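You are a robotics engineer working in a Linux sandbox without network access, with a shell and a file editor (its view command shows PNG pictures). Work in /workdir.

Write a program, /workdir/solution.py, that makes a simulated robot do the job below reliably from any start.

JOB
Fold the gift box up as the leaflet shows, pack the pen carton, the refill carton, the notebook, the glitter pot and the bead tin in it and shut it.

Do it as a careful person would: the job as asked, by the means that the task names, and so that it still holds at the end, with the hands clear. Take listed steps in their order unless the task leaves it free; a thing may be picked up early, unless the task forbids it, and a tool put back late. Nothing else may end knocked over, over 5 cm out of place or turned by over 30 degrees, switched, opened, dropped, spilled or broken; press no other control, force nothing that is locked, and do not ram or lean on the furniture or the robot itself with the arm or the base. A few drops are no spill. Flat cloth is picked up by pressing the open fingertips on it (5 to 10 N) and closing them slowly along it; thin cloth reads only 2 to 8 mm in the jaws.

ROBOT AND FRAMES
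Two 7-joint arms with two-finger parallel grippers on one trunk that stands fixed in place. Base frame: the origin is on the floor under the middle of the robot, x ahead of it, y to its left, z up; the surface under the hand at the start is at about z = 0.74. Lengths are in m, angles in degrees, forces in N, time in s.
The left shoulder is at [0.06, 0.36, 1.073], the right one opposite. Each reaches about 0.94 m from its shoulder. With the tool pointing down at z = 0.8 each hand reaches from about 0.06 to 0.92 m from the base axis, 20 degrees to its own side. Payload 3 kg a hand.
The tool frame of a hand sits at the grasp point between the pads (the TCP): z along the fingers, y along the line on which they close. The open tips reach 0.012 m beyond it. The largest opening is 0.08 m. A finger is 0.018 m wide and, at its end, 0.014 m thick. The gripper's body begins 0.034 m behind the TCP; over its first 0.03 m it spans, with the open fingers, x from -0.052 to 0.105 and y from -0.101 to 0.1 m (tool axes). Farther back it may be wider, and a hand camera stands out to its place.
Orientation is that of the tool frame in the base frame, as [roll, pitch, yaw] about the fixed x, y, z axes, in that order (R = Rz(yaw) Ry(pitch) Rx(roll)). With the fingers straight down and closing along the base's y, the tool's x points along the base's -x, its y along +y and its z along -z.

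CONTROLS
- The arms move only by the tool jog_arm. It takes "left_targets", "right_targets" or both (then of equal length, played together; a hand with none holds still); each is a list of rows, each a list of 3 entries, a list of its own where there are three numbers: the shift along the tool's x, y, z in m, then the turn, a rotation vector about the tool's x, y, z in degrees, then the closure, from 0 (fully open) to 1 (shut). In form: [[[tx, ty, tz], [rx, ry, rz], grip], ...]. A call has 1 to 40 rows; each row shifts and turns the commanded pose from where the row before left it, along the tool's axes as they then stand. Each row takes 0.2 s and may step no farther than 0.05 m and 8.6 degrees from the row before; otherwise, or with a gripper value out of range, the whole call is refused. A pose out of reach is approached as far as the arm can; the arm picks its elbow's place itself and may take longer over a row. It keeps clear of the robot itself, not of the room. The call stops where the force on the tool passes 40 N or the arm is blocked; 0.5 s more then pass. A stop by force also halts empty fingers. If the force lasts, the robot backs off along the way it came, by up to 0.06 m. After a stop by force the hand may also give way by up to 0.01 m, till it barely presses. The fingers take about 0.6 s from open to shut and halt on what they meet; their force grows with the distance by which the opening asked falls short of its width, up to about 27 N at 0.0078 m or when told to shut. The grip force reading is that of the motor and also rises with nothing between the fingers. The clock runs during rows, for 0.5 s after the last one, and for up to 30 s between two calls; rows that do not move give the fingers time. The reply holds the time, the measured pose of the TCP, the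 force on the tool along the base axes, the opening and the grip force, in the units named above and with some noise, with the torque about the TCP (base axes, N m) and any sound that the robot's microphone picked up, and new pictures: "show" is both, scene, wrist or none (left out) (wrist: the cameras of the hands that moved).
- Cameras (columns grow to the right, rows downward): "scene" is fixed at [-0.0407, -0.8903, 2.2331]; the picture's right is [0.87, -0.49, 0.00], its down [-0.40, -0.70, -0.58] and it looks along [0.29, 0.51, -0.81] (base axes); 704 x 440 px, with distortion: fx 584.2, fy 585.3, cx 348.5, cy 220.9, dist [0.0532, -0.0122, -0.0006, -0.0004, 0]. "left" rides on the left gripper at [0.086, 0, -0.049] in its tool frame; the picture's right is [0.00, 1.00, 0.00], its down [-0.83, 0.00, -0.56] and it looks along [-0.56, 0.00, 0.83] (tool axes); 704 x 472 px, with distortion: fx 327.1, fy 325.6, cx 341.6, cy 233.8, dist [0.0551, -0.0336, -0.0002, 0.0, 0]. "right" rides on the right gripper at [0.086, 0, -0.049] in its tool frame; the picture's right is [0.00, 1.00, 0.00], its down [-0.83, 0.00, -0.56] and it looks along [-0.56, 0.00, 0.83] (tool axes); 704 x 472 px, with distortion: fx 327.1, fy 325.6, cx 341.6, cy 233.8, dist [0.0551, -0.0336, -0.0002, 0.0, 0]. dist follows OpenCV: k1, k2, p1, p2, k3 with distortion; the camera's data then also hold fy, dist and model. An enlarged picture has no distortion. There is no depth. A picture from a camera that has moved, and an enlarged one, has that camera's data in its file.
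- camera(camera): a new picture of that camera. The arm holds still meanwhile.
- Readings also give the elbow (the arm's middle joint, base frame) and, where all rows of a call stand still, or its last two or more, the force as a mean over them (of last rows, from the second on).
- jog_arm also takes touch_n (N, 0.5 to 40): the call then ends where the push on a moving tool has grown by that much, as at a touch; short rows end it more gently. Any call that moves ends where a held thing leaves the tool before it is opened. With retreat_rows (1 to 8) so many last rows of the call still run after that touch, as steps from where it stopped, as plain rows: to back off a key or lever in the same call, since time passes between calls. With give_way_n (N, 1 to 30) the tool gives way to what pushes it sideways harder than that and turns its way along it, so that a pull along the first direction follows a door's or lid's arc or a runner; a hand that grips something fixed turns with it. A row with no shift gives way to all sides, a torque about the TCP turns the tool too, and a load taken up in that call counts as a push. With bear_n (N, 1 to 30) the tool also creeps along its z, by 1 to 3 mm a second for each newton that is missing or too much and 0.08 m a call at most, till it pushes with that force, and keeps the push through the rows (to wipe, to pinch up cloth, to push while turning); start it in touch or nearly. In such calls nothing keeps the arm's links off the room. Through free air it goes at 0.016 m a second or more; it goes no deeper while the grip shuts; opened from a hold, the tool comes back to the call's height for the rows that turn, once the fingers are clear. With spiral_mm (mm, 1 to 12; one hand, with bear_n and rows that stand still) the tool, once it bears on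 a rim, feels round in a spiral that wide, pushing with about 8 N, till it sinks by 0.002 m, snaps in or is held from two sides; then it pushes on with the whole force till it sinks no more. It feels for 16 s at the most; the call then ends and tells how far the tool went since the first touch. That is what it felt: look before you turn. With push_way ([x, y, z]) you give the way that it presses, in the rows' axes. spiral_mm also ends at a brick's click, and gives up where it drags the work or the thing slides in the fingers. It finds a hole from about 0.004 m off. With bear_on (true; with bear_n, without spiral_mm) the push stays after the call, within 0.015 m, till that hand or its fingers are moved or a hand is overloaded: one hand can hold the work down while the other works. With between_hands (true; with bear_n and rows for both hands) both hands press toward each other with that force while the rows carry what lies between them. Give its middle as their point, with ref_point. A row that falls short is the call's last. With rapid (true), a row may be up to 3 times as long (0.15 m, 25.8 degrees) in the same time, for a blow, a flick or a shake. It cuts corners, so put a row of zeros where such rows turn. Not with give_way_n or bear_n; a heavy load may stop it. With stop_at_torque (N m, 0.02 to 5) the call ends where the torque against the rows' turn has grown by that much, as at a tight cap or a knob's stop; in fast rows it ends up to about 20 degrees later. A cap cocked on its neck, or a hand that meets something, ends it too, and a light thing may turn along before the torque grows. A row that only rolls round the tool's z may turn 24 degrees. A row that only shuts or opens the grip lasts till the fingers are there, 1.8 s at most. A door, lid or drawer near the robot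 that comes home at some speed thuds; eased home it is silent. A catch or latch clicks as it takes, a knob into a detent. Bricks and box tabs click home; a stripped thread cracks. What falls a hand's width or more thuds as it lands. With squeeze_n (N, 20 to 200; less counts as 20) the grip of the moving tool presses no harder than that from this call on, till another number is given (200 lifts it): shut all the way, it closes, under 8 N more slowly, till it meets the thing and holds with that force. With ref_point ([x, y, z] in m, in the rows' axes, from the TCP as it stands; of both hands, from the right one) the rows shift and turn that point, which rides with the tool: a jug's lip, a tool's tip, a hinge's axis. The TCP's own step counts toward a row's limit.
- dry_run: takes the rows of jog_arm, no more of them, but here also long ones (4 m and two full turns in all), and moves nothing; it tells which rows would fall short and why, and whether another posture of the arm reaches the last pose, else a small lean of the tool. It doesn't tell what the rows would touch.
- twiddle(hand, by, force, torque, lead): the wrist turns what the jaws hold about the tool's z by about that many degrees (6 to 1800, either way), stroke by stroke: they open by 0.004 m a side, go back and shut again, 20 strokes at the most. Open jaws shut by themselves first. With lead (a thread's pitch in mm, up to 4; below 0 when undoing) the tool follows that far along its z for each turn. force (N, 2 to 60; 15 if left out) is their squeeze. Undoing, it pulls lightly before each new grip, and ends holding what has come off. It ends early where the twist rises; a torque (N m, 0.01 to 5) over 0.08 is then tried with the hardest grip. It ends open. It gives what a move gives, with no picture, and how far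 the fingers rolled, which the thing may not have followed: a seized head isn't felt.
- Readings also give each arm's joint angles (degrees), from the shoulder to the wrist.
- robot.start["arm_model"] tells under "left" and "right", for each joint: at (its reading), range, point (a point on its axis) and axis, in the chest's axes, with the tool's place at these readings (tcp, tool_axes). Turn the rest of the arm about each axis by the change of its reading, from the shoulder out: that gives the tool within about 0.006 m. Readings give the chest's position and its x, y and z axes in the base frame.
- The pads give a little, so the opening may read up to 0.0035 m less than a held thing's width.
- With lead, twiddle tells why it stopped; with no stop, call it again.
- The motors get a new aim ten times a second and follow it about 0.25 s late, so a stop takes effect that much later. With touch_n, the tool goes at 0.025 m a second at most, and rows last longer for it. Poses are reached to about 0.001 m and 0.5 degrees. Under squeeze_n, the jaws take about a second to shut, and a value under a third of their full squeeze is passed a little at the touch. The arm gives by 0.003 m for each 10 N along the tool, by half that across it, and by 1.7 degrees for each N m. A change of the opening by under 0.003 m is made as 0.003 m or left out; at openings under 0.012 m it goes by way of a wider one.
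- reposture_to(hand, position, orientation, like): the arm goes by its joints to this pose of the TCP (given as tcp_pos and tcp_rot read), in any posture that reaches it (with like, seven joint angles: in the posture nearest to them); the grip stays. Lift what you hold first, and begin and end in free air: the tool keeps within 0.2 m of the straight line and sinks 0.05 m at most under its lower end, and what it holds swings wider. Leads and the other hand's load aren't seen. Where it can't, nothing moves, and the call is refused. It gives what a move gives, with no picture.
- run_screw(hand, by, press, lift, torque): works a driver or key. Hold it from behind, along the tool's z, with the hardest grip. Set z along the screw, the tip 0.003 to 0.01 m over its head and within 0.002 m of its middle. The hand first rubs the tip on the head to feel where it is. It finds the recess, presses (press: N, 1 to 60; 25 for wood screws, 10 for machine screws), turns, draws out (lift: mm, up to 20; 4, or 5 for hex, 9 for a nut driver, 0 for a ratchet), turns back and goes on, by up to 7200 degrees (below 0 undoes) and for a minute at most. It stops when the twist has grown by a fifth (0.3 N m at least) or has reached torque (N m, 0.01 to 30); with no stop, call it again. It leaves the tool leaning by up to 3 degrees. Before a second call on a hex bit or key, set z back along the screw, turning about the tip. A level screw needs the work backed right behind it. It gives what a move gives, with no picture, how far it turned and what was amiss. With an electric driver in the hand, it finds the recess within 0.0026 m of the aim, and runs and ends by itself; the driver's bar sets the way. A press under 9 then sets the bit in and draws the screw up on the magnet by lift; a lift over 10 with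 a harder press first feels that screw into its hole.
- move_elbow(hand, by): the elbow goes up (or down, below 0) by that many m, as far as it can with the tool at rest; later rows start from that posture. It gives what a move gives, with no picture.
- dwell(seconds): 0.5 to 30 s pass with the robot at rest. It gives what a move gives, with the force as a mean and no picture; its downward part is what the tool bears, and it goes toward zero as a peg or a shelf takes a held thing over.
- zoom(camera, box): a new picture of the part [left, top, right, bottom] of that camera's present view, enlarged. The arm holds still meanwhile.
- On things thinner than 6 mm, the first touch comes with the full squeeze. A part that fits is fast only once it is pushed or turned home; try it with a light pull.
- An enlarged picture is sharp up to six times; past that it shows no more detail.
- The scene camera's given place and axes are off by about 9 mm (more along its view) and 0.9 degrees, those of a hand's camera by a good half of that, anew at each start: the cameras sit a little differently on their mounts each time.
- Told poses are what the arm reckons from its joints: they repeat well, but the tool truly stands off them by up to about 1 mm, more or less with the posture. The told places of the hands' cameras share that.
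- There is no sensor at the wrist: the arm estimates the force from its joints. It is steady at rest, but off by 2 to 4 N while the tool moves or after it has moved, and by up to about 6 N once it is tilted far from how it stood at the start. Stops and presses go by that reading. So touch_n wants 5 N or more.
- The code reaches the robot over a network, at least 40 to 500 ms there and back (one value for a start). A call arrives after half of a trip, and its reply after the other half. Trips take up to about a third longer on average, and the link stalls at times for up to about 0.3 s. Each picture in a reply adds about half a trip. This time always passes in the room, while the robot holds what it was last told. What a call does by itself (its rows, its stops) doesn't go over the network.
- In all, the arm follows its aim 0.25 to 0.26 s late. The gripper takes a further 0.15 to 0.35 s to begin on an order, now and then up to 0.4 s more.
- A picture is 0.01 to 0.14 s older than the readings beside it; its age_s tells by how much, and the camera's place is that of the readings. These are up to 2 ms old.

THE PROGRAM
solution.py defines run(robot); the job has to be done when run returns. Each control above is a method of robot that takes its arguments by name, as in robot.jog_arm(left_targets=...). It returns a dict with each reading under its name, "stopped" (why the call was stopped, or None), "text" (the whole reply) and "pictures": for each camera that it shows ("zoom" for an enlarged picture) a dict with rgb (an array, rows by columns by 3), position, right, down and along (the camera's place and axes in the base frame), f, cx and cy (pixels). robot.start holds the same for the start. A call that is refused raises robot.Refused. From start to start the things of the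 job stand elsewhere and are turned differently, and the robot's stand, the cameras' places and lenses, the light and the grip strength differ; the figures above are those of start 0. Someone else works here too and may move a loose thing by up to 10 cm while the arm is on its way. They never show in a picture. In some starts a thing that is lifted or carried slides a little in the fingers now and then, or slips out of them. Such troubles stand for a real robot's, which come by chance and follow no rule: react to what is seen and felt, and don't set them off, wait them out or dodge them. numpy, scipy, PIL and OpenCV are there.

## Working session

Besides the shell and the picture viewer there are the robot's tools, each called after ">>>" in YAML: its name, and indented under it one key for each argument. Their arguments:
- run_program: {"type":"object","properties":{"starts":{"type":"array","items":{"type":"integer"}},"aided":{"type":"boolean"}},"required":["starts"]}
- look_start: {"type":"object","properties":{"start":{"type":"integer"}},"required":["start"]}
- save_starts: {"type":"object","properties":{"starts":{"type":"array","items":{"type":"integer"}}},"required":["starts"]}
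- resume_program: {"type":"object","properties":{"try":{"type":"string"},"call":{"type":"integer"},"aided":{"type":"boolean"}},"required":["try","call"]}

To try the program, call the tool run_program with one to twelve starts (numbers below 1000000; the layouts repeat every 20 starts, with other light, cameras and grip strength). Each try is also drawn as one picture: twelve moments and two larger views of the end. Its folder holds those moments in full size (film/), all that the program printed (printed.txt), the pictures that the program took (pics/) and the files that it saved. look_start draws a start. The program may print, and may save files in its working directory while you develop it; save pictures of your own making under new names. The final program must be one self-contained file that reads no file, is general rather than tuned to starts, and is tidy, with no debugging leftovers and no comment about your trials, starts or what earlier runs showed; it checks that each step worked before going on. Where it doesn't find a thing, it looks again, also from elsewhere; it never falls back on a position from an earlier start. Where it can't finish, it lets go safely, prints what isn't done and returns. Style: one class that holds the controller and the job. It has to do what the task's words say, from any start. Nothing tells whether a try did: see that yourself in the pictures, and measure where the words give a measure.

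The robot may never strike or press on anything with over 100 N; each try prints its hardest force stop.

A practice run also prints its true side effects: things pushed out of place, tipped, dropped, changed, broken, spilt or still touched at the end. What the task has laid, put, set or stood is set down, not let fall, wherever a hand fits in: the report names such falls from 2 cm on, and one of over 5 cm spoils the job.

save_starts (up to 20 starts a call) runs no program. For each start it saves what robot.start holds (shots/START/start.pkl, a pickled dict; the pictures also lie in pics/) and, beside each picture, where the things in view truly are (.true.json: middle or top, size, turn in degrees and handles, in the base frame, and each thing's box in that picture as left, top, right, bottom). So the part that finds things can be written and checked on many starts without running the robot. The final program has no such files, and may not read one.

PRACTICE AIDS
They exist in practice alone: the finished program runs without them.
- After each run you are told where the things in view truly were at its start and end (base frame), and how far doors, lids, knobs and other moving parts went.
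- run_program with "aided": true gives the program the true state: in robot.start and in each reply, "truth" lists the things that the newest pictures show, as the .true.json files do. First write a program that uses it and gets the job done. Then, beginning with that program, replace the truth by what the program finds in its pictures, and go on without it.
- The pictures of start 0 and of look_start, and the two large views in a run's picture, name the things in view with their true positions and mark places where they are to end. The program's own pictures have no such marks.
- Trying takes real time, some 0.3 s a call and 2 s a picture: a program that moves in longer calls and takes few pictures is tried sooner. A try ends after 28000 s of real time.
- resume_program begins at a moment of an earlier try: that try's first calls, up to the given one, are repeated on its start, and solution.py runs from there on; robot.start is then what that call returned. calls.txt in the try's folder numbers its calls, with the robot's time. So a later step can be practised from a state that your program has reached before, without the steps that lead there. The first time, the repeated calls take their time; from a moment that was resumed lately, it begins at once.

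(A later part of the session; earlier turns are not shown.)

```bash
cd /workdir; cat src/e_job.py
```

```text
    # ---------------------------------------------------------------- keeping track

    def look(self, hinges=()):
        """Find the box anew with both cameras. Gives how far it was from where it was thought to be."""
        return self.locate([self.view(hand) for hand in HANDS], hinges)

    def locate(self, views, hinges=()):
        before, angles = self.box, dict(self.angle)
        self.fit(views, hinges)
        count, share = self.agreement(views)
        if share < 0.6 and not self.held:
            near = self.box, self.angle
            self.box, self.angle = before, angles
            self.seek_box(views, 120, 30)
            self.fit(views, hinges, reaches=(14, 8, 4, 2.5))
            if self.agreement(views)[0] < 1.3 * count + 10:
                self.box, self.angle = near
        return np.linalg.norm((self.box - before) * (1, 1, 4))

    def measure(self, variants=({},), **ranges):
        """Measure the folds of the named panels, each within a range."""
        views = [self.view(hand) for hand in HANDS]
        for name, (low, high) in ranges.items():
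            self.gauge(views, name, low, high, variants)
        self.locate(views, [kin for name in ranges for kin in family(name)])

    def take_stock(self, variants=({},), **ranges):
        """With the hands clear, find the box and measure some of its folds."""
        self.let_go()
        self.rest('left')
        self.rest('right', 345)
        self.look()
        self.measure(variants, **ranges)

    def overview(self):
        """Pictures from high above the table, with both cameras looking straight down."""
        axes, ways = tool((-1, 0)) @ turn((0, 34.2, 0)), []
        for hand, camera in zip(HANDS, (vec(470, 250, 460), vec(470, -170, 510))):
            position = self.aim[hand].position
            ways.append([self.shifted(hand, UP * max(0, 300 - position[2])),
                         Pose(vec(min(position[0], 550), position[1], 380), self.aim[hand].axes, None),
                         Pose(camera - axes @ (86, 0, -49), axes, 80)])
        self.move('left', ways[0], 240, other_way=ways[1])
        return [self.view(hand) for hand in HANDS]

    def survey(self):
        """Find the flat card, learn from it how the cameras sit, and find what stands round it."""
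        above = self.overview()
        self.seek_box(above, 220, 45)
        self.fit(above, reaches=(14, 8, 5))
        if self.agreement(above)[0] < 40:
            raise Failed('the card is not to be seen')
        self.park('left')
        close = []
        for hand, middle in (('right', -120), ('left', 50)):
            for joint, y, z in ((85, 80, 110), (0, 0, 200), (-85, -80, 110)):
                position = placed((0, middle + y, z + 12), self.box)
                camera = along(bearing(position[:2] - SHOULDER[hand]) + 180 + SIGN[hand] * joint)
                self.travel(hand, Pose(position, tool(camera), 80), 120)
                close.append(self.view(hand))
            self.park(hand) if hand == 'right' else self.rest(hand)
        self.fit(above + close, reaches=(14, 8, 4, 2.5, 2.5), calibrate=True)
        if min(self.agreement([view])[1] for view in above + close) < 0.5:
            raise Failed('the pictures do not agree on where the card is')
        self.find_white(above[0])
        self.find_room(above + close)
        self.rest('right')

    # ---------------------------------------------------------------- making room

    def lack(self, stage, boxes, spare):
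        """By how much each place of the box falls short of the room that a stage needs, with some to spare."""
        def spread(points):
            points = np.array(points, float)
            x, y = along(boxes[:, 2]).T[:, None], across(boxes[:, 2]).T[:, None]
            flat = boxes[:, None, :2] + points[:, :1] * x + points[:, 1:] * y
            return np.dstack([flat, np.zeros(flat.shape[:2])])

        room = ROOM[stage]
        margins = [((self.leaflet - spread(room.before))[..., :2] @ along(self.leaflet[2])),
                   outside(spread(room.off), self.board, BOARD), spread(room.on)[..., 0] - self.table_edge,
                   3 * (5 - boxes[:, 2:]), 3 * (boxes[:, 2:] + 30)]
        for hand, points in zip(HANDS, room):
            radius = np.linalg.norm(spread(points)[..., :2] - SHOULDER[hand], axis=2)
            margins += [radius - 310, 770 - radius]
        return np.linalg.norm(np.maximum(spare - np.hstack(margins), 0), axis=1)

    def best_place(self, stage):
        """The nearest place that suits a stage and, as far as may be, those after it."""
        steps = np.arange(-130, 131, 10)
        boxes = np.stack(np.meshgrid(self.box[0] + steps, self.box[1] + steps, np.arange(-30, 11, 2.5)), -1)
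        boxes = boxes.reshape(-1, 3)
        later = list(ROOM)[list(ROOM).index(stage) + 1:]
        cost = self.lack(stage, boxes, 0) + 0.3 * self.lack(stage, boxes, 20)
        cost += 0.04 * sum(self.lack(name, boxes, 10) for name in later)
        return boxes[np.argmin(cost + 0.02 * np.linalg.norm((boxes - self.box) * (1, 1, 2), axis=1))]

    def make_room(self, stage):
        """Where a stage lacks room, slide the box to a better place by its near side."""
        goal = self.best_place(stage)
        here, there = self.lack(stage, np.array([self.box, goal]), 0)
        if here < there + 3:
            return

        def pinch(opening, z=24):
            return self.pose('left', (-92, 20, z), tool((0, 1)), opening=opening)

        self.let_go()
        self.rest('right', 330)
        self.travel('left', pinch(40, 85))
        self.look()
        self.travel('left', pinch(40), 85)
        self.move('left', [pinch(0)] * 4)
        gripped = 1 < self.width('left') < 6
        if gripped:
            self.box = goal
            self.move('left', [pinch(0)], 60, 15)
        self.move('left', [pinch(24)] * 3 + [pinch(24, 90)], 100)
        self.rest('right', 330)
        self.look()
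        if not gripped:
            raise Failed('the side is not between the fingers')

    # ---------------------------------------------------------------- folding

    def pry(self, name, pad, length, peak, opening=80):
        """Lift a panel off the table by friction: press a pad against its edge, rock it up and carry the edge on."""
        hand, push, rock = pad.hand, 11, 16
        heel = partial(self.at, pad, opening=opening, lean=2.1, x=-8.5, yaw=-5)
        toe = partial(heel, x=8.5, yaw=5, pitch=rock)
        self.travel(hand, heel((length + 3, 9)))
        self.look()
        self.move(hand, [heel((length + 3, 7))], 15)
        idle = self.force(hand)
        self.move(hand, [heel((length + 3, 0.6)), heel((length + 3, 0.4), (0, -5))], 15)
        ground = self.pad_spot(pad, -8.5, opening / 2)[1] - 0.1
        self.move(hand, [heel((length + 3, ground), (0, -1)), heel((length, ground), (0, -1)),
                         heel((length, ground), (-0.7 * push, -2))], 10)
        edge = self.pad_spot(pad, -8.5, opening / 2)[0] + 0.04 * (self.force(hand) - idle)[:2] @ pad.outward
        way = [heel((edge, ground), (-push, -1))]
        for pitch in range(2, rock + 1, 2):
            rise = 17 * along(pitch)[1] + 0.4
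            way.append(heel((edge - rise ** 2 / 2 / length, ground + rise), (-push, rise / 6), pitch=pitch))
        self.move(hand, way, 20, 12)
        self.move(hand, [heel((edge - 0.3, ground + rise), (-push, 0.8), pitch=rock, yaw=0),
                         toe((edge - 0.3, ground + 0.4), (-push, 0.8))], rate=20)

        def arc(angle, out=0):
            return on_card((edge + out, angle)) - (0, rise - ground - 0.4)

        self.move(hand, [toe(arc(a), (-0.85 * push, min(a / 8, 2.5))) for a in np.arange(430 / length, peak + 1, 3)], 30)
        rest = 0.6 * (peak - 14)
        way = [toe(arc(peak + k * (rest - peak)), (-push * (1 - k), 0)) for k in (0.25, 0.5, 0.75, 1)]
        self.move(hand, way + [toe(arc(rest, 5)), toe((edge + 5, 30)), self.backed(toe((edge + 5, 40)), 20)], 50)
        self.measure(**{name: (0, rest + 10)})

    def sweep(self, name, at, hand, length, peak, stiffening=0, overhang=0):
        """Push a panel that stands off the table over to peak, let the crease set, and let the panel spring back."""
        start = self.angle[name]
        edge = on_card((length, start))
        gap, lever = edge[1] - max(6.2, edge[1] - 9), length - 10

        def torque(angle):
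            return min(12 * (angle - start), 190) + stiffening * max(0, angle - 134)

        self.travel(hand, at((edge[0] + 4, min(edge[1] - gap, lever))), 40 + edge[1])
        way = []
        for angle in np.arange(start, 88, 5):
            out, top = on_card((length, angle))
            z, push = min(top - gap, lever), torque(angle) / length / (along(angle) @ (0.35, 1))
            way.append(at((out - overhang * max(top - z, 0) * (angle < 75), z), (-push, 0.35 * push * (angle < 65))))
        way += [at(on_card((lever, a)), torque(a) / lever * across(a), over=True) for a in [*range(92, peak - 3, 6), peak]]
        self.move(hand, way, 50)
        self.wait(5)
        out = on_card((length, min(0.6 * (peak - 14), 88)))[0] + 5
        way = [at(on_card((lever, a)), over=True) for a in range(peak - 10, 90, -10)]
        self.move(hand, way + [at((out, lever)), self.backed(at((out, 58)), 10), self.backed(at((out, 66)), 35)], 100)
        self.measure(**{name: (0, 110)})

    def stand_up(self, name, pad, length, holds, peak, least, stiffening=0, back=0):
        """Fold a side or a wing upright. The other hand holds the card: at one spot for prying, at another after."""
        def at(spot, push=None, over=False):
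            return self.backed(self.at(pad, spot, push, x=8.5 * over, pitch=16), back)

        for _ in range(9):
            if self.angle[name] >= least:
                return
            flat = self.angle[name] < 7
            self.hold(OTHER[pad.hand], *holds[not flat])
            if flat:
                self.pry(name, pad, length, 22 + 670 / length)
            else:
                self.sweep(name, at, pad.hand, length, peak, stiffening)
                peak += 2
        raise Failed(f'the {name} does not stand up')

    def fold_side(self, sx):
        hand = 'right' if sx > 0 else 'left'
        y = SIGN[hand]
        if sx > 0:
            self.make_room('far side')
        pad = Pad(hand, (91.5 * sx, 66 * y), (sx, 0), (0, y))
        holds = ((22 * sx, -68 * y), 19), ((-16 * sx, -80 * y), 0)
        self.stand_up(f'{SIDE[sx]} side', pad, 47.5, holds, 148, 76, stiffening=16, back=8)
        self.angle.update({f'{SIDE[sx]} {end} ear': -11 for end in END.values()})
        self.rest(hand)

    def turn_ear(self, hand, sx, sy):
        """Sweep an ear into the tray with the outer finger."""
        name = f'{SIDE[sx]} {END[sy]} ear'
        rise, inward = vec(sx * along(86)[0], 0, along(86)[1]), vec(-sx * along(86)[1], 0, along(86)[0])
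        root, end, axes = vec(91.5 * sx, 93.3 * sy, HALF), vec(0, sy, 0), tool((0, sy), (0, 12 * sy))
        corners = np.array([(x, np.sign(axes[0, 1] * sx) * (25 + y), -z) for x in (-9, 9)
                            for y, z in ((0, 0), (0, 16), (14, 0), (22, 32))]) @ axes.T
        way = []
        for angle in [*range(-36, 160, 12), 160]:
            cos, sin = along(angle)
            face, tips = sin * end - cos * inward, root + 20 * rise + 38 * (cos * end + sin * inward)
            tips, level = vec(tips[0] - 32 * sx, tips[1], 15), unit(face * (1, 1, 0))
            tips += level * (HALF - ((tips + corners - root) @ face).min()) / (level @ face)
            way.append(self.pose(hand, tips, axes, opening=50))
        self.travel(hand, way[max(0, int(self.angle[name] // 12))], 75)
        self.move(hand, way[max(0, int(self.angle[name] // 12)):], 80)
        if sy < 0:
            self.wait(4)
        self.move(hand, way[-2:7:-1] + [way[8]._replace(position=way[8].position + 48 * UP)], 120)
        self.angle[name] = 97 if sy < 0 else 79

    def fold_ears(self, sy):
        hand = 'left' if sy > 0 else 'right'
        if sy < 0:
            self.make_room('tray')
        self.hold(OTHER[hand], (0, -70 * sy), push=18)
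        names = {sx: f'{SIDE[sx]} {END[sy]} ear' for sx in SIDE}
        for sx, name in names.items():
            if self.angle[name] < 66:
                self.turn_ear(hand, sx, sy)
        if sy > 0:
            for sx in SIDE:
                at = partial(self.at, Pad(hand, (91.5 * sx, 66), (sx, 0), (0, 1)), pitch=10)
                self.travel(hand, at((24, 36)), 75)
                self.move(hand, [at((1.5, 36), (-3, 0)), at((24, 36)), at((24, 62))], 50)
        self.rest(hand)
        self.measure(**{name: (-10, 130) for name in names.values()})
        if min(self.angle[name] for name in names.values()) < 66:
            raise Failed('an ear does not stay in')

    @staticmethod
    def on_inner(wall, curl, length=45.3, off=-HALF):
        """A spot on the inner wall, where the front wall is folded so far and the two creases above it by curl."""
        return on_card((48.2, wall), (6.5, 0.55 * curl), (length, 0.45 * curl), off=off)

    def raise_front(self, pad):
        """Crease the front wall, so that it stays half way up."""
        for _ in range(7):
            if self.angle['front wall'] < 8:
                self.pry('front wall', pad, 100.9, 57)
        inner, start = self.on_inner, self.angle['front wall']
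        if start < 8:
            raise Failed('the front wall does not come off the table')
        back = partial(self.at, pad, opening=14, y=-21)
        self.travel('left', back(inner(start, 0) + (9, -12)), 60)
        way = [back(inner(wall, (wall - start) / 5) + (3, -12)) for wall in np.arange(start, 56, 6)]
        way += [back(inner(wall, 14, length), (-2, 0)) for wall, length in ((62, 32), (70, 31), (78, 30), (85, 30))]
        self.move('left', way, 80)
        self.wait(4)
        self.move('left', [back(inner(wall, 4, 32)) for wall in (75, 65, 55, 47)] + [back((85, 80))], 80)
        self.angle.update({'wall top': 1.4, 'inner wall': 1.4})
        self.measure(**{'front wall': (30, 60)})

    def roll_front(self, pad):
        """Roll the inner wall over the ears by its edge."""
        inner, start = self.on_inner, self.angle['front wall']
        curl, tip = self.angle['wall top'] + self.angle['inner wall'], partial(self.at, pad, opening=48, y=-31)
        if curl < 20:
            self.travel('left', tip(inner(start, 2.6, 53, 0), lean=28), 90, 150)
            self.move('left', [tip(inner(start, 2.6, off=0), lean=28),
                               tip(inner(start + 2, 8, off=0), -9 * along(55), lean=28)], 20)
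            way = [tip(inner(wall, curl, off=0), -push * along(way), lean=lean) for wall, curl, lean, push, way in (
                (start + 4, 13, 28, 9, 56), (60, 20, 27, 8, 57), (65, 30, 23, 7, 64), (70, 40, 19, 6, 70))]
            way += [tip(inner(wall, curl), -5 * along(way), lean=lean) for wall, curl, lean, way in (
                (75, 50, 14, 76), (80, 60, 9, 81), (84, 70, 4, 85), (86, 80, 0, 88))]
        else:
            self.travel('left', tip(inner(start, curl, 40, -10)), 115)
            way = [tip(inner(wall, curl, 40), (0, -3)) for wall in np.linspace(start, 86, 8)]
        self.move('left', way, 40)

    def latch(self, pad):
        """Swing the inner wall against the ears with one pad, and press its tabs into the floor with the palm.

        A pinch would lock the two walls together and keep the tabs from riding up over the floor.
        """
        inner = partial(self.at, pad, opening=48, y=-24)
        curled = self.angle['inner wall'] > 20
        way = [inner(spot, (0, -6)) for spot in ((-38, 55), (-37, 49), (-36, 44))[2 * curled:]]
        self.move('left', way + [inner((out, z), push) for out, z, *push in (
            (-35, 40, 1, -6), (-33.5, 32, 3, -5), (-27, 24, 4, -3), (-22, 23, 6, 0), (-18, 25, 8, 1), (-14, 26, 9, 1),
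            (-10, 26, 10, 1))], 30)
        for push in (12, 17, 8):
            way = [inner((-7.5, z), (push, -down)) for z, down in ((26, 0), (9, 8), (6, 15), (6, 26), (6, 26))]
            self.move('left', way, 20)
            if 'click' in self.now['text']:
                break
        self.move('left', [inner((-12, 10)), inner((-20, 14)), inner((-20, 70))], 60)

    def fold_front(self):
        pad = Pad('left', (0, 96.5), (0, 1), (-1, 0))
        if self.angle['front wall'] > 82 and self.angle['inner wall'] > 80:
            return
        self.hold('right', (0, -78))
        if self.angle['front wall'] < 35:
            self.raise_front(pad)
        self.roll_front(pad)
        self.latch(pad)
        self.angle.update({'front wall': 89.5, **CURLS[-1]})
        self.angle.update({f'{side} {part}': 89.5 for side in SIDE.values() for part in ('side', 'front ear')})
        self.rest('left')
        self.take_stock(CURLS[2:], **{'front wall': (40, 92)})
        if self.angle['front wall'] < 82:
            raise Failed('the tabs of the inner wall do not hold')

    def fold_wing(self, sx):
        self.make_room(f'{SIDE[sx]} wing')
        pad = Pad('right', (87 * sx, -290), (sx, 0), (0, -1))
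        self.stand_up(f'{SIDE[sx]} wing', pad, 39.5, (((10 * sx, -168), 19), ((-16 * sx, -168), 10)), 153, 86)

    def fold_flap(self):
        """Crease the flap only so far that it stays springy: its rub on the inner wall keeps the lid down."""
        def at(spot, push=(0, 0), over=False):
            return self.pose('right', (0, -327.6 - spot[0], spot[1]), tool((0, -1), (0, -14)), (-9, 0, 12), 50,
                             vec(0, -push[0], push[1]))

        self.hold('left', (0, -180), 10)
        for _ in range(9):
            if self.angle['flap'] < 7:
                self.pry('flap', Pad('right', (0, -327.6), (0, -1), (-1, 0)), 39.4, 44, 50)
            elif self.angle['flap'] < 55:
                self.sweep('flap', at, 'right', 39.4, 112, overhang=0.25)
        if self.angle['flap'] < 55:
            raise Failed('the flap does not stand up')

    def raise_lid(self):
        """Crease the back wall and the lid, and leave the lid leaning open."""
        pad, flap = Pad('right', (0, -96.5), (0, -1), (-1, 0)), self.angle['flap']
        if self.angle['back wall'] >= 25:
            return
        self.make_room('lid')
        self.hold('left', (0, 50), push=18)

        def pinch(total, opening, above=0):
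            fold = min(total / 2, 22)
            spot = on_card((48, total - fold), (183.1, fold), (22 + above, flap), off=0)
            return self.at(pad, spot, opening=opening, y=0, lean=90 - total - flap)

        self.travel('right', pinch(0, 30))
        self.move('right', [pinch(0, 0)] * 4)
        if self.width('right') < 1:
            self.move('right', [pinch(0, 30)] * 2 + [pinch(0, 30, 40)])
            raise Failed('the flap is not between the fingers')
        self.move('right', [pinch(total, 0) for total in range(4, 49, 4)], 100)
        self.wait(3)
        self.move('right', [pinch(total, 0) for total in (40, 32, 24, 18)] + [pinch(18, 40)] * 3 + [pinch(18, 40, 40)], 100)

        def push(wall, fold, force=0):
            lean, total = np.interp(wall, (8, 50, 90), (10, 35, 40)), wall + fold
            spot, point = on_card((48, wall), (165, fold)), (-9, 0, 12)
            if total + lean < 90:
                spot, point = on_card((48, wall), (184, fold), off=-1), (-9, 0, -6)
            way = force * across(total)
            return self.pose('right', (0, -96.5 - spot[0], spot[1]), tool((0, -1), (0, -lean)), point, 60,
                             vec(0, -way[0], way[1]))

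        first = push(6, 6)
        self.travel('right', first._replace(position=first.position - 15 * spin(self.box[2])[:, 1]), 130)
        self.move('right', [push(wall, min(wall, 22), 1) for wall in range(6, 87, 4)], 100)
        self.wait(4)
        self.move('right', [push(wall, np.interp(wall, (45, 85), (5, 20))) for wall in range(80, 30, -6)], 100)
        self.move('right', [self.shifted('right', spin(self.box[2]) @ (0, -40, 0))])
        self.angle['lid'] = 8
        self.let_go()
        self.rest('left')
        self.measure(**{'back wall': (0, 60)})
        if self.angle['back wall'] < 25:
            raise Failed('the lid does not stay up')
```

```bash
cd /workdir; cat src/f_pack.py src/g_shut.py
```

```text
    # ---------------------------------------------------------------- packing

    def floor_at(self, place):
        """The height of what lies under a place: the floor of the box, the board or the table."""
        point = vec(*place[:2], 0)
        if outside(point, self.box, (183, 193)) < 0:
            return 2 * HALF
        return BOARD[2] if outside(point, self.board, BOARD) < 0 else 0

    def spot_item(self, name, view, middle, reach):
        """Look for an item within reach of a place, and note where it lies."""
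        floor = self.floor_at(middle)
        score, place = self.find_item(name, view, middle, reach, floor)
        if self.floor_at(place) != floor:
            score, place = self.find_item(name, view, place, 40, self.floor_at(place))
        if score > SURE[ITEMS[name][1] is None]:
            self.items[name] = place
            return True
        return False

    def look_down(self, place):
        axes = tool((0, 1), (0, -34.2))
        self.travel('left', Pose(vec(place[0], place[1] - 30, 350) - axes @ (86, 0, -49), axes, 80), 200)
        return self.view('left')

    def seek_items(self, names, places):
        """Look straight down on one place after another until all the items are found."""
        for place in places:
            view = self.look_down(place)
            names = [name for name in names if not self.spot_item(name, view, place, 190)]
            if not names:
                return
        raise Failed(f'the {names[0]} is not to be seen')

    @staticmethod
    def over(place, z, opening=None):
        """The finger tips at height z over a place, the camera toward its yaw and raised a little to clear the walls."""
        axes = tool(along(place[2]), -3 * along(place[2]))
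        return Pose(vec(*place[:2], z) - axes @ TIPS, axes, opening)

    def grip_for(self, name):
        """Place and yaw at which to take an item: across its width, with the fingers clear of the other things."""
        (length, width, _), _, (_, _, heading) = ITEMS[name]
        place = self.items[name]
        fingers = [(x, y * (width / 2 + 22), 0) for x in (-9, 9) for y in (-1, 1)]

        def cost(yaw):
            points = placed(fingers, (*place[:2], yaw))
            gaps = [outside(points, at, ITEMS[other][0]) for other, at in self.items.items() if other != name]
            gap = np.min([abs(outside(points, self.box, (183, 193))) - 10, *gaps])
            return abs(wrap(yaw - heading - self.box[2])) + 30 * max(0, 5 - gap)

        yaws = heading + self.box[2] + np.arange(-90, 90, 15) if length == width else (place[2], place[2] + 180)
        return vec(*place[:2], min(yaws, key=cost))

    def approach(self, name):
        """Bring the open hand over an item, and make sure of its place from there."""
        for _ in range(4):
            grip = self.grip_for(name)
            self.travel('left', self.over(grip, 85, min(80, ITEMS[name][0][1] + 30)), 85)
            if not self.spot_item(name, self.view('left'), grip, 60):
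                beside = placed((0, 200, 0), self.box)
                self.seek_items([name], (grip, self.board, beside, self.box))
            elif np.linalg.norm(self.items[name][:2] - grip[:2]) < 15:
                return
        raise Failed(f'the {name} is not where it was seen')

    def lower(self, place, z):
        """Go down to height z, or until the hand meets something. Gives how far it stayed above z."""
        self.feel('left', [self.over(place, z)], 25, touch_n=8)
        return self.place_of('left')[2] - z

    def holds(self, name):
        _, width, height = ITEMS[name][0]
        shut = self.in_hand == name and self.aim['left'].opening == 0
        return shut and min(width, height) - 5 < self.width('left') < width + 3

    def pick(self, name):
        opening, grip = ITEMS[name][0][1] + 16, self.grip_for(name)
        z = self.floor_at(grip) + GRIP
        self.travel('left', self.over(grip, 62, opening), 62)
        if self.lower(grip, z) < 4:
            self.in_hand = name
            self.move('left', [self.over(grip, z, 0)] * 4)
        if not self.holds(name):
            self.move('left', [self.shifted('left', 0, opening)] * 3 + [self.over(grip, 62)], 80)
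            self.settle('left')

    def carry(self, name):
        """Take the item in the hand over its place in the tray. Gives where the hand has to set it down."""
        x, y, heading = ITEMS[name][2]

        def goal():
            return vec(*placed((x, y, 0), self.box)[:2], self.box[2] + heading)

        self.travel('left', self.over(goal(), CARRY), CARRY, 200)
        view = self.view('left')
        self.locate([view, self.view('right')])
        hand = vec(*self.measured('left')[0][:2], bearing(self.measured('left')[1][:, 0]))
        score, seen = self.find_item(name, view, hand, 30, CARRY - GRIP, hand[2] + np.arange(-6, 7, 3))
        slide = (seen - hand)[:2] @ along(hand[2]) if score > 0.8 else 0
        return goal() - vec(*(slide * along(goal()[2])), 0)

    def put(self, name):
        place = self.carry(name)
        if not self.holds(name):
            print(f'The {name} has slipped out.')
            return
        self.move('left', [self.over(place, CARRY)] * 2)
        if self.lower(place, 2 * HALF + GRIP - 1) > 12:
            self.move('left', [self.over(place, CARRY)], 60)
            self.settle('left')
            raise Failed(f'the {name} does not go in')
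        self.release(place)
        self.items[name] = place

    def release(self, place):
        self.move('left', [self.shifted('left', 0, self.width('left') + 12)] * 3 + [self.over(place, 85)], 80)
        self.settle('left')

    def put_back(self, name):
        """Set the item in the hand down where it was taken from."""
        grip = self.grip_for(name)
        self.travel('left', self.over(grip, CARRY), CARRY, 200)
        self.lower(grip, self.floor_at(grip) + GRIP - 1)
        self.release(grip)

    def nudge(self, name):
        """Push a carton on toward its side wall with the inner pad; the outer finger stays outside the tray."""
        (_, width, _), _, (x, _, _) = ITEMS[name]
        now, y, _ = self.in_box(vec(*self.items[name][:2], 0))

        def pad(middle, z):
            place = placed((middle + np.sign(x) * (40 - width / 2), y, 0), self.box)
            return self.over(vec(*place[:2], self.box[2] + 90), z, 80)

        start, end = np.sign(x) * max(abs(now) - 8, abs(x) - 12), x + np.sign(x) * ASIDE
        self.travel('left', pad(start, 12), 70)
        self.move('left', [pad(end, 12)], 30)
        self.move('left', [pad(end - 6 * np.sign(x), 12), pad(end - 6 * np.sign(x), 70)], 100)
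        self.items[name] = vec(*placed((end, y, 0), self.box)[:2], self.items[name][2])

    def amiss(self, name, aside=0):
        """How far an item's ends lie from where they belong, across and along the tray."""
        (length, width, _), _, (x, y, heading) = ITEMS[name]
        place = self.items[name]
        error = abs(self.in_box(vec(*place[:2], 0))[:2] - (x + np.sign(x) * aside, y))
        return error + abs(along(wrap(place[2] - self.box[2] - heading, 180))[1]) * vec(length - width, 0) / 2

    def pack(self, name):
        aside = ASIDE * ('carton' in name)
        if name not in self.items:
            self.seek_items([other for other in ITEMS if other not in self.items],
                            [self.board, self.board + (60, 60, 0), self.board - (60, 60, 0)])
        for _ in range(7):
            if self.holds(name):
                self.put(name)
            self.approach(name)
            if (self.amiss(name, aside) < (8, 10)).all():
                return
            if aside and (self.amiss(name) < (14, 10)).all():
                self.nudge(name)
            else:
                self.pick(name)
        raise Failed(f'the {name} does not get to its place')

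    def check_order(self):
        """Look into the tray, and see to any item that is not where it was put."""
        if self.in_hand and self.holds(self.in_hand):
            self.pack(self.in_hand)
        view = self.look_down(self.box)
        doubtful = [name for name in ITEMS if not self.spot_item(name, view, self.items[name], 25)
                    or (self.amiss(name, ASIDE * ('carton' in name)) > (10, 12)).any()]
        for name in doubtful:
            self.pack(name)

    # ---------------------------------------------------------------- shutting

    def on_lid(self, wall, fold, length, lean, force=0, above=0):
        """The right hand, leaning back, with its front finger on the lid so far from the lid's crease."""
        axes, total = tool((-1, 0), (0, -lean)), wall + fold
        spot, y, z = on_card((48, wall), (length, fold), off=-HALF - above), 54 if total + lean < 180 else 40, 12
        if total + lean < 104:
            spot, y, z = on_card((48, wall), (184, fold), off=-1), 54 + (183 - length) / 4, length - 171
        way = force * across(total)
        return self.pose('right', (0, -96.5 - spot[0], spot[1]), axes, (0, y * np.sign(axes[1, 1]), z), 80,
                         vec(0, -way[0], way[1]))

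    def astride(self, fold, force=0, gap=0.3, above=0):
        """The right hand with one finger on the lid and the other behind the back wall, as a stop for the box."""
        lengths = np.arange(40, 100, 0.1)
        spans = np.array([on_card((48, 90), (length, fold)) - (HALF + gap, 38) for length in lengths])
        best = np.argmin(abs(np.linalg.norm(spans, axis=1) - 80))
        return self.on_lid(90, fold, lengths[best], bearing(spans[best] * (-1, 1)), force, above)

    def on_flap(self, fold, flap, length, force=0, off=0):
        spot, way = on_card((48, 90), (183.1, fold), (length, flap), off=-HALF - off), force * across(90 + fold + flap)
        return self.pose('left', (0, -96.5 - spot[0], spot[1]), tool((0, 1), (0, 40)), (-9, 0, 12), 50,
                         vec(0, -way[0], way[1]))

    def tuck(self):
        """Swing the lid down and tuck its flap in behind the front wall."""
        def on_wall(z, y=97, force=0):
            return self.pose('left', (0, y, z), tool((0, 1), (0, 40)), (9, 0, 12), 50, -force * UP)

        self.travel('left', on_wall(60), 120)
        self.move('left', [on_wall(51), on_wall(51, force=14)], 20)
        wall, fold, flap = (self.angle[name] for name in ('back wall', 'lid', 'flap'))
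        first = self.on_lid(wall, fold, 171, 20)
        self.travel('right', first._replace(position=first.position - 20 * spin(self.box[2])[:, 1]), 210)
        way = [self.on_lid(a, max(fold, np.interp(a - wall, (0, 15), (fold, 20))), 171, min(20 + 0.65 * (a - wall), 35))
               for a in np.arange(wall, 88, 4)]
        self.move('right', way + [self.on_lid(90, max(a, fold), 171, 35) for a in (24, 28)], 100)
        self.move('right', [self.on_lid(90, max(a, fold), np.interp(a, (28, 50), (171, 90)), 35, 1)
                            for a in range(30, 51, 4)], 80)
        self.move('left', [on_wall(52), on_wall(58, 105), on_wall(85, 160)], 60)
        way = [self.astride(a, 2, gap) for a, gap in ((58, 8), (62, 6), (66, 4), (70, 2), (73, 0.3))]
        self.move('right', [self.on_lid(90, 54, 82, 34, 2)] + way, 40)
        self.move('left', [self.on_flap(73, flap, 30, off=10)], 80)
        self.move('left', [self.on_flap(73, a, 30, min((a - flap) / 5, 3)) for a in np.linspace(flap, 101, 7)], 20)
        folds = (75, 77, 79, 81)
        self.move('left', [self.on_flap(a, 101, 30 - (a - 73) * 2.2, 3) for a in folds], 20,
                  other_way=[self.astride(a, 3) for a in folds])
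        self.move('left', [self.on_flap(81, 101, 12, off=8), on_wall(85, 160)], 50)
        self.move('right', [self.astride(a, 4) for a in (84, 86)], 10)
        self.wait(4)
        self.move('right', [self.astride(86, gap=6, above=6)], 30)
        self.move('right', [self.shifted('right', 80 * UP)])
        self.angle.update({'back wall': 88, 'lid': 89, 'flap': 88})

    def shut(self):
        def on_rim(z, force=0):
            return self.pose('left', (0, 87, z), tool((0, 1)), opening=60, push=-force * UP)

        if self.angle['back wall'] + self.angle['lid'] < 160:
            self.rest('left')
            self.measure(**{'back wall': (20, 70)})
            self.tuck()
            self.take_stock(LIDS[3:], **{'back wall': (40, 92)})
        if self.angle['back wall'] + self.angle['lid'] >= 160:
            self.travel('left', on_rim(100), 115)
            self.move('left', [on_rim(52.5), on_rim(52.5, 10)], 25)
            self.wait(3)
            self.move('left', [on_rim(70)], 40)
            self.angle.update({'back wall': 88, 'lid': 92})
            self.take_stock(LIDS[3:], **{'back wall': (40, 92)})
        if self.angle['back wall'] + self.angle['lid'] < 172:
            raise Failed('the lid does not stay down')

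    # ---------------------------------------------------------------- the job

    def back_off(self):
        """Let go of the card, and lift both hands clear of it and of each other."""
        self.held = None
        for hand in HANDS:
            if self.aim[hand].opening < 30 and self.width(hand) < 10:
                self.feel(hand, [self.shifted(hand, 0, 30)] * 3, 80)
        left, right = (self.aim[hand].position for hand in HANDS)
        rise = UP * max(20, 120 - min(left[2], right[2]))
        apart = unit(left - right) * (50, 50, 0) * (np.linalg.norm((left - right)[:2]) < 300)
        ways = [[self.shifted(hand, 0.6 * rise), self.shifted(hand, rise + SIGN[hand] * apart)] for hand in HANDS]
        self.feel('left', ways[0], 80, other_way=ways[1])
        for hand in HANDS:
            self.settle(hand)

    def steps(self):
        """Each step, and how to find out how far it has got before it is tried again."""
        def stock(*names, variants=({},), low=0, high=110):
            return partial(self.take_stock, variants, **dict.fromkeys(names, (low, high)))

        steps = [('find the card', self.survey, self.back_off)]
        steps += [(f'fold the {side} side', partial(self.fold_side, sx), stock(f'{side} side')) for sx, side in SIDE.items()]
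        steps += [(f'fold the {end} ears', partial(self.fold_ears, sy), stock(f'near {end} ear', f'far {end} ear', low=-12))
                  for sy, end in END.items()]
        steps += [('fold the front wall', self.fold_front, stock('front wall', variants=CURLS, high=92))]
        steps += [(f'fold the {SIDE[sx]} wing', partial(self.fold_wing, sx), stock(f'{SIDE[sx]} wing')) for sx in (1, -1)]
        steps += [('fold the flap', self.fold_flap, stock('flap')),
                  ('raise the lid', self.raise_lid, stock('back wall', variants=LIDS[:3], high=60))]
        steps += [(f'pack the {name}', partial(self.pack, name), self.look) for name in ITEMS]
        return steps + [('check the order', self.check_order, self.look),
                        ('shut the lid', self.shut, stock('back wall', variants=LIDS, low=20, high=92))]

    def attempt(self, task, step, take_stock):
        for again in range(4):
            try:
                if again:
                    take_stock()
                step()
                return True
            except Failed as failure:
                print(f'To {task} has failed: {failure}.')
                self.back_off()
        return False

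    def run(self):
        steps = self.steps()
        while steps and self.attempt(*steps[0]):
            steps.pop(0)
        if self.in_hand and self.holds(self.in_hand):
            with suppress(Failed):
                self.put_back(self.in_hand)
        self.back_off()
        print(f'Not done: {", ".join(step[0] for step in steps)}.' if steps else 'The box is folded, packed and shut.')


def run(robot):
    GiftBox(robot).run()
```

```bash
cd /workdir; cat src/d_find.py; cat dev/wrap.py dev/mk.py dev/off.py
```

```text
    # ---------------------------------------------------------------- finding the other things

    def edge_map(self, views, middle, reach, height):
        """The edges that the views agree on in a level plane, at 2 mm a pixel. Those of pink things count less."""
        total, count = 0, 0
        for view in views:
            rgb, pink, seen = self.plan_view(view, middle, reach, height, 2)
            seen = cv2.erode(np.uint8(seen), np.ones((7, 7))) > 0
            weight = 1 - 0.4 * cv2.dilate(np.float32(pink > 0.75), np.ones((7, 7)))
            total = total + self.edge_ways(cv2.GaussianBlur(rgb, (0, 0), 0.8), seen) * weight[..., None]
            count = count + seen
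        return total / np.maximum(count, 1)[..., None]

    @staticmethod
    def edge_pattern(points, normals):
        def pattern(yaw):
            twice = 2 * np.radians(bearing(normals.T) + yaw)
            return points, np.stack([np.cos(twice), np.sin(twice)], 1) / len(points)
        return pattern

    def find_white(self, view):
        """The camera's colour cast, from the pale and grey things in its view."""
        rgb = view.rgb.reshape(-1, 3)
        rgb = rgb[(np.ptp(rgb, axis=1) < 0.3 * rgb.max(1)) & (rgb.min(1) > 70) & (rgb.max(1) < 240)]
        if len(rgb):
            self.white = np.median(rgb / rgb.mean(1, keepdims=True), 0)

    def find_room(self, views):
        """The table's near edge, the line that the leaflet stands on, and the board."""
        middle, reach = vec(600, 0), 560
        xs = middle[0] + np.arange(-reach, reach + 1, 2)
        ground = self.edge_map(views, middle, reach, 0)
        profile = np.percentile(cv2.blur(ground[..., 0], (1, 41)), 65, axis=0) * (xs < self.box[0] - 60)
        self.table_edge = xs[profile > 0.6 * profile.max()].max() - 2
        pattern = self.edge_pattern(*dots(oblong(*BOARD[:2]), 4)[:2])
        self.board = self.match(self.edge_map(views, middle, reach, BOARD[2]), pattern, middle, 2, range(0, 180, 2))[1]
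        grid = np.stack([*np.meshgrid(xs, xs - middle[0] + middle[1]), np.zeros((len(xs),) * 2)], -1)
        beyond = self.in_box(grid)[..., 0]
        ground *= ((beyond > 100) & (beyond < 480) & (outside(grid, self.board, BOARD) > 20))[..., None]
        line = np.outer(np.arange(-0.5, 0.5, 0.01) * LEAFLET[0], (0, 1, 0))
        pattern = self.edge_pattern(line, np.tile(vec(1, 0, 0), (len(line), 1)))
        self.leaflet = self.match(ground, pattern, middle, 2, range(-40, 41))[1]

    def find_item(self, name, view, middle, reach, floor, yaws=np.arange(0, 180, 3)):
        """Score (2 at best) and place of an item that lies at the height floor within reach of middle."""
        (length, width, height), hues, _ = ITEMS[name]
        corners = [along(a) * length / 2 for a in range(0, 360, 10)] if length == width else oblong(length, width)
        points, normals, _ = dots(corners, 2)

        def search(middle, reach, scale, yaws):
            eye = self.eye(view)[0] - vec(*middle[:2], floor)
            parallax = vec(*eye[:2], 0) * height / eye[2]

            def pattern(yaw):
                ways = self.edge_pattern(points, normals)(yaw)[1]
                foot = parallax @ spin(yaw)
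                outer = points + 2.5 * normals + np.outer(normals @ foot > 0, foot)
                weights = np.zeros((3, len(points), 3))
                weights[0, :, :2], weights[1, :, 2], weights[2, :, 2] = ways, 1 / len(points), -1 / len(points)
                weights[2] *= hues is not None
                return np.vstack([points, points - 1.5 * normals, outer]), weights.reshape(-1, 3)

            rgb, _, seen = self.plan_view(view, middle, reach + length / 2, floor + height, scale)
            hue, tint, light = cv2.split(cv2.cvtColor(rgb / self.white, cv2.COLOR_RGB2HSV))
            board = (hue > 205) * (hue < 240) * np.clip((190 - light) / 40, 0, 1)
            tint = np.clip((tint - 0.1 - 0.14 * board) / 0.12, 0, 1) * (tint * light > 14)
            colour = 0.5 - tint if hues is None else tint * (hue > hues[0]) * (hue < hues[1])
            ways = self.edge_ways(cv2.GaussianBlur(rgb, (0, 0), 0.8 / scale), seen)
            return self.match(np.dstack([ways, colour * seen]), pattern, middle, scale, yaws)

        place = search(middle, reach, 1.25, [0] if length == width else yaws)[1]
        return search(place, 12, 0.75, [0] if length == width else place[2] + np.arange(-3, 3.1, 0.5))

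# ================================================================ development wrapper
import re, resource, pickle, base64, json, time, traceback
np.set_printoptions(precision=1, suppress=True, linewidth=200)
TN = {n: 'gift box ' + n.replace('near', 'right').replace('far', 'left').replace('wing', 'lid wing').replace('flap', 'lid flap') for n in PANELS}
SHORT = {n: ''.join(w[0] for w in n.split()) if ' ' in n else n for n in PANELS}; SHORT.update({'far wing': 'fwing', 'near wing': 'nwing'})
class Stop(Exception): pass
class Dev(GiftBox):
    def __init__(s, robot):
        if 'arm_model' not in robot.start: robot.start['arm_model'] = STATE['model']
        super().__init__(robot); s.n = 0; s.T = {}; s.fresh = {}; s.log = []; s.ilog = []; s.states = {}; s.lines = []; s.t0 = time.time()
    def say(s, *a, loud=False, **k):
        t = ' '.join(str(x) for x in a); open('log.txt', 'a').write(t + '\n')
        if loud or VERBOSE: print(t)
    def call(s, c, **a):
        s.n += 1; r = super().call(c, **a)
        for x in r.get('truth') or []: s.T[x['name']] = x; s.fresh[x['name']] = s.n
        if r['stopped'] or 'out of reach' in r['text'] or 'heard' in r['text']:
            s.say('  !', s.n, [l[:170] for l in r['text'].split('\n') if any(k in l for k in ('out of reach', 'heard', 'stopped'))][:2], loud=False)
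        if c == 'jog_arm':
            e = r.get('left_elbow') or s.now['left_elbow']
            if e[1] > 0.45: s.say('  elbow', s.n, e, np.round(s.now['left_joint angles']))
        return r
    def move(s, hand, way, *a, **k):
        super().move(hand, way, *a, **k)
        p, q = s.measured(hand), s.measured(OTHER[hand]); d = (q[0] - p[0]) * (1, 1, 0)
        if PROBE and np.linalg.norm(d) < 230:
            t = s.robot.dry_run(**{hand + '_targets': [[(0.04 * unit(d) @ p[1]).tolist(), [0, 0, 0], 0.0]]})['text']; s.n += 1
            m = re.search(r'other arm.*?short by ([\d.]+)', t)
            if 'other arm' in t:
                f = [x for x in traceback.extract_stack() if x.name not in ('move', 'travel', 'feel')][-1]
                open('margin.txt', 'a').write('%s|%s|%d|%s|%s|%s\n' % (s.task, f.name + ' ' + hand, f.lineno, 40 - round(1000 * float(m.group(1))) if m else t[:200], s.box.round(), s.n))
    def view(s, hand):
        v = super().view(hand); v.n = s.n; return v
    def tbox(s):
        b = s.T.get('gift box'); return None if b is None else vec(b['centre'][0] * 1000, b['centre'][1] * 1000, wrap(b['yaw'] + 180))
    def tang(s): return {n: s.T[TN[n]]['now'] for n in PANELS if TN[n] in s.T and s.n - s.fresh[TN[n]] < 2}
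    def locate(s, views, hinges=()):
        rec = dict(n=s.n, views=[(v.picture['position'], v.hand, v.pose, v.width) for v in views], box0=s.box, angle0=s.pre or dict(s.angle), hinges=list(hinges), ranges=s.ranges, mount=dict(s.mount), held=s.held)
        d = super().locate(views, hinges); t = s.tbox(); ta = s.tang(); c, sh = s.agreement(views)
        rec.update(box=s.box, angle=dict(s.angle), tbox=t, tang=ta); s.log.append(rec)
        err = '' if t is None else (s.box - t) @ spin(t[2])
        off = {SHORT[n]: (round(float(s.angle[n])), round(a)) for n, a in ta.items() if n in hinges or abs(a - s.angle[n]) > 5}
        bad = t is not None and (np.abs(err).max() > 2.6 or any(abs(ta[n] - s.angle[n]) > 6 for n in hinges if n in ta))
        s.say('  look', s.n, 'd%.1f' % d, err, '%d %.2f' % (c, sh), off or '', {SHORT[n]: round(float(s.angle[n])) for n in hinges if n not in ta} or '', loud=bad and LOUD)
        if TRUTH:
            s.angle.update(ta)
            if np.abs(err).max() > 2.6: s.box = t
        return d
    pre = ranges = task = None
    def measure(s, *v, **r):
        s.pre, s.ranges = dict(s.angle), r
        try: super().measure(*v, **r)
        finally: s.pre = s.ranges = None
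    def find_room(s, views):
        super().find_room(views); t = s.tbox()
        s.say('  room', 'box', s.box, '' if t is None else s.box - t, 'edge', s.table_edge, 'board', s.board, 'leaf', s.leaflet, 'foot', round((s.leaflet - s.box)[:2] @ along(s.leaflet[2])), np.array([s.agreement([v])[1] for v in views]) * 10, loud=LOUD)
    def find_item(s, name, view, middle, reach, floor, *a):
        sc, p = super().find_item(name, view, middle, reach, floor, *a); t = s.T.get(name)
        e = '' if not t else (p[:2] - 1000 * vec(*t['centre'][:2]), round(wrap(p[2] - t['yaw'], 90)), round(1000 * t['centre'][2] - TABLE - floor - ITEMS[name][0][2] / 2), s.n - s.fresh[name])
        s.say('  item', s.n, name[:4], 'r', reach, 'fl', round(floor), '%.2f' % sc, s.in_box(vec(*p[:2], 0))[:2], *e, 'w%.1f' % s.width('left'))
        s.ilog.append(dict(n=s.n, name=name, view=(view.picture['position'], view.hand, view.pose, view.width, view.other), middle=middle, reach=reach, floor=floor, truth=t, mount=dict(s.mount), box=s.box))
        return sc, p
    def make_room(s, stage):
        a = s.box; l = s.lack(stage, a[None], 0); super().make_room(stage); s.say('  place', stage, a, l, '->', s.box, s.lack(stage, s.box[None], 0))
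    def attempt(s, task, step, *more):
        s.states[task] = (s.n, pickle.dumps({k: ({h: tuple(p) for h, p in v.items()} if k == 'aim' else v) for k, v in s.__dict__.items() if k not in ('robot', 'now', 'n', 'T', 'fresh', 'log', 'ilog', 'states', 'lines', 't0')}))
        s.task = task
        if task == LAST: raise Stop
        s.say(task, s.n, round(s.now['time_s']), 'rt', round(time.time() - s.t0))
        if TRIES == 1:
            try: step(); return True
            except Failed as f: s.say('FAILED', task, s.n, f, loud=True); raise Stop
        def logged():
            try: step()
            except Failed as f: s.say('FAILED', task, s.n, f); raise
        return super().attempt(task, logged, *more)
    def back_off(s):
        s.say('  back off', s.n); super().back_off()
    def steps(s):
        st = super().steps(); return st[[t[0] for t in st].index(FIRST):] if FIRST else st
def run(robot):
    d = Dev(robot)
    if STATE:
        d.__dict__.update(pickle.loads(STATE['state'])); d.aim = {h: Pose(*p) for h, p in d.aim.items()}; d.n = STATE['n']
    try: (MAIN or Dev.run)(d)
    except Stop: pass
    except Exception: d.say(traceback.format_exc()[-500:], loud=True)
    d.say('end', resource.getrusage(0).ru_maxrss // 1024, 'MB', d.n, round(d.now['time_s']), 'rt', round(time.time() - d.t0), loud=True)
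    pickle.dump(dict(log=d.log, ilog=d.ilog, states=d.states, model=robot.start['arm_model'], T=d.T), open('dev.pkl', 'wb'))
"""mk.py final | mk.py [k=v ...] [from=run:task] [main=file]"""
import sys,glob,pickle
src=''.join(open(f).read() for f in sorted(glob.glob('/workdir/src/*.py')))
if sys.argv[1:]!=['final']:
    o=dict(VERBOSE=0,PROBE=0,LOUD=1,TRUTH=0,TRIES=3,FIRST=None,LAST=None,STATE=None); extra='MAIN=None\n'
    for a in sys.argv[1:]:
        k,v=a.split('=',1)
        if k=='from':
            r,t=v.split(':'); D=pickle.load(open(glob.glob(f'/workdir/runs/{r}/dev.pkl')[0],'rb')); t=[x for x in D['states'] if t in x][0]
            n,st=D['states'][t]; o.update(FIRST=t,STATE=dict(n=n,state=st,model=D['model'])); print('resume',r,'call',n,t)
        elif k=='main': extra=open(v).read()
        else: o[k.upper()]=int(v) if v.isdigit() else v
    src+=open('/workdir/dev/wrap.py').read()+''.join(f'{k}={v!r}\n' for k,v in o.items())+extra
open('/workdir/solution.py','w').write(src); compile(src,'s','exec')
import json,glob,sys,time
from PIL import Image
import os,pickle
src=''.join(open(f).read() for f in sorted(glob.glob('/workdir/src/*.py')))+'''
class G(GiftBox):
    def __init__(s): s.mount={h:np.zeros(6) for h in HANDS}; s.angle={n:0. for n in PANELS}; s.held=None; s.white=np.ones(3,np.float32)
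'''
exec(src); np.set_printoptions(precision=2,suppress=True,linewidth=200)
def pic(f,width=80):
    k=json.load(open(f.replace('.png','.json'))); k['rgb']=np.array(Image.open(f).convert('RGB'))
    A=np.array([k['right'],k['down'],k['along']]).T; C=np.array([[0,1,0],[-.827,0,-.562],[-.562,0,.827]]).T; R=A@C.T
    return G.develop('left' if 'left' in f.split('/')[-1] else 'right',k,(1000*np.array(k['position'])-TABLE*UP-R@vec(86,0,-49),R),width,(vec(0,0,5000),np.eye(3)))
def draw(g,v,cuts=False,k=1):
    im=cv2.resize(v.picture['rgb'],None,fx=k,fy=k,interpolation=cv2.INTER_CUBIC); e=g.outline(v,cuts=cuts); sh,w=g.snap(e,1.5)
    for p,q in zip(e.uv,w): cv2.circle(im,tuple(int(x) for x in np.round((p+.5)*k-.5)),1,(0,160,0) if q>.4 else (0,0,255),-1)
    return im
def sheet(ims,cols,f='/workdir/tmp/m.png',k=1):
    ims=ims+[ims[0]*0]*(-len(ims)%cols); im=np.vstack([np.hstack(ims[i:i+cols]) for i in range(0,len(ims),cols)])
    Image.fromarray(cv2.resize(im,None,fx=k,fy=k,interpolation=cv2.INTER_AREA)).save(f)
def load(run):
    d=glob.glob(f'/workdir/runs/{run}')[0]; D=pickle.load(open(d+'/dev.pkl','rb'))
    P=[(f,json.load(open(f))) for f in sorted(glob.glob(d+'/pics/*.json')) if 'true' not in f and ('left' in f or 'right' in f)]
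    i=0
    for r in D['log']:
        r['files']=[]
        for pos,hand,pose,w in r['views']:
            j=[k for k in range(i,len(P)) if hand in P[k][0].split('/')[-1] and np.abs(np.subtract(P[k][1]['position'],pos)).max()<2e-5]
            j=j[0]; r['files'].append(P[j][0]); i=j+1
    return D
def views(r):
    out=[]
    for i,(f,(pos,hand,pose,w)) in enumerate(zip(r['files'],r['views'])):
        k=json.load(open(f)); k['rgb']=np.array(Image.open(f.replace('.json','.png')).convert('RGB')); out.append(G.develop(hand,k,pose,w,r['views'][1-i][2]))
    return out
def at_rec(r,after=False):
    g=G(); g.mount=dict(r['mount']); g.held=r['held']; g.box=r['box' if after else 'box0'].copy(); g.angle=dict(r['angle' if after else 'angle0']); return g
def show(run,ns,k=0.62,cuts=False,cols=4):
    D=load(run); ims=[]
    for r in D['log']:
        if r['n'] in ns:
            for v in views(r):
                im=draw(at_rec(r,True),v,cuts); cv2.putText(im,str(r['n'])+v.hand[0],(5,25),0,.9,(255,255,0),2); ims.append(im)
    sheet(ims,cols,k=k)
```

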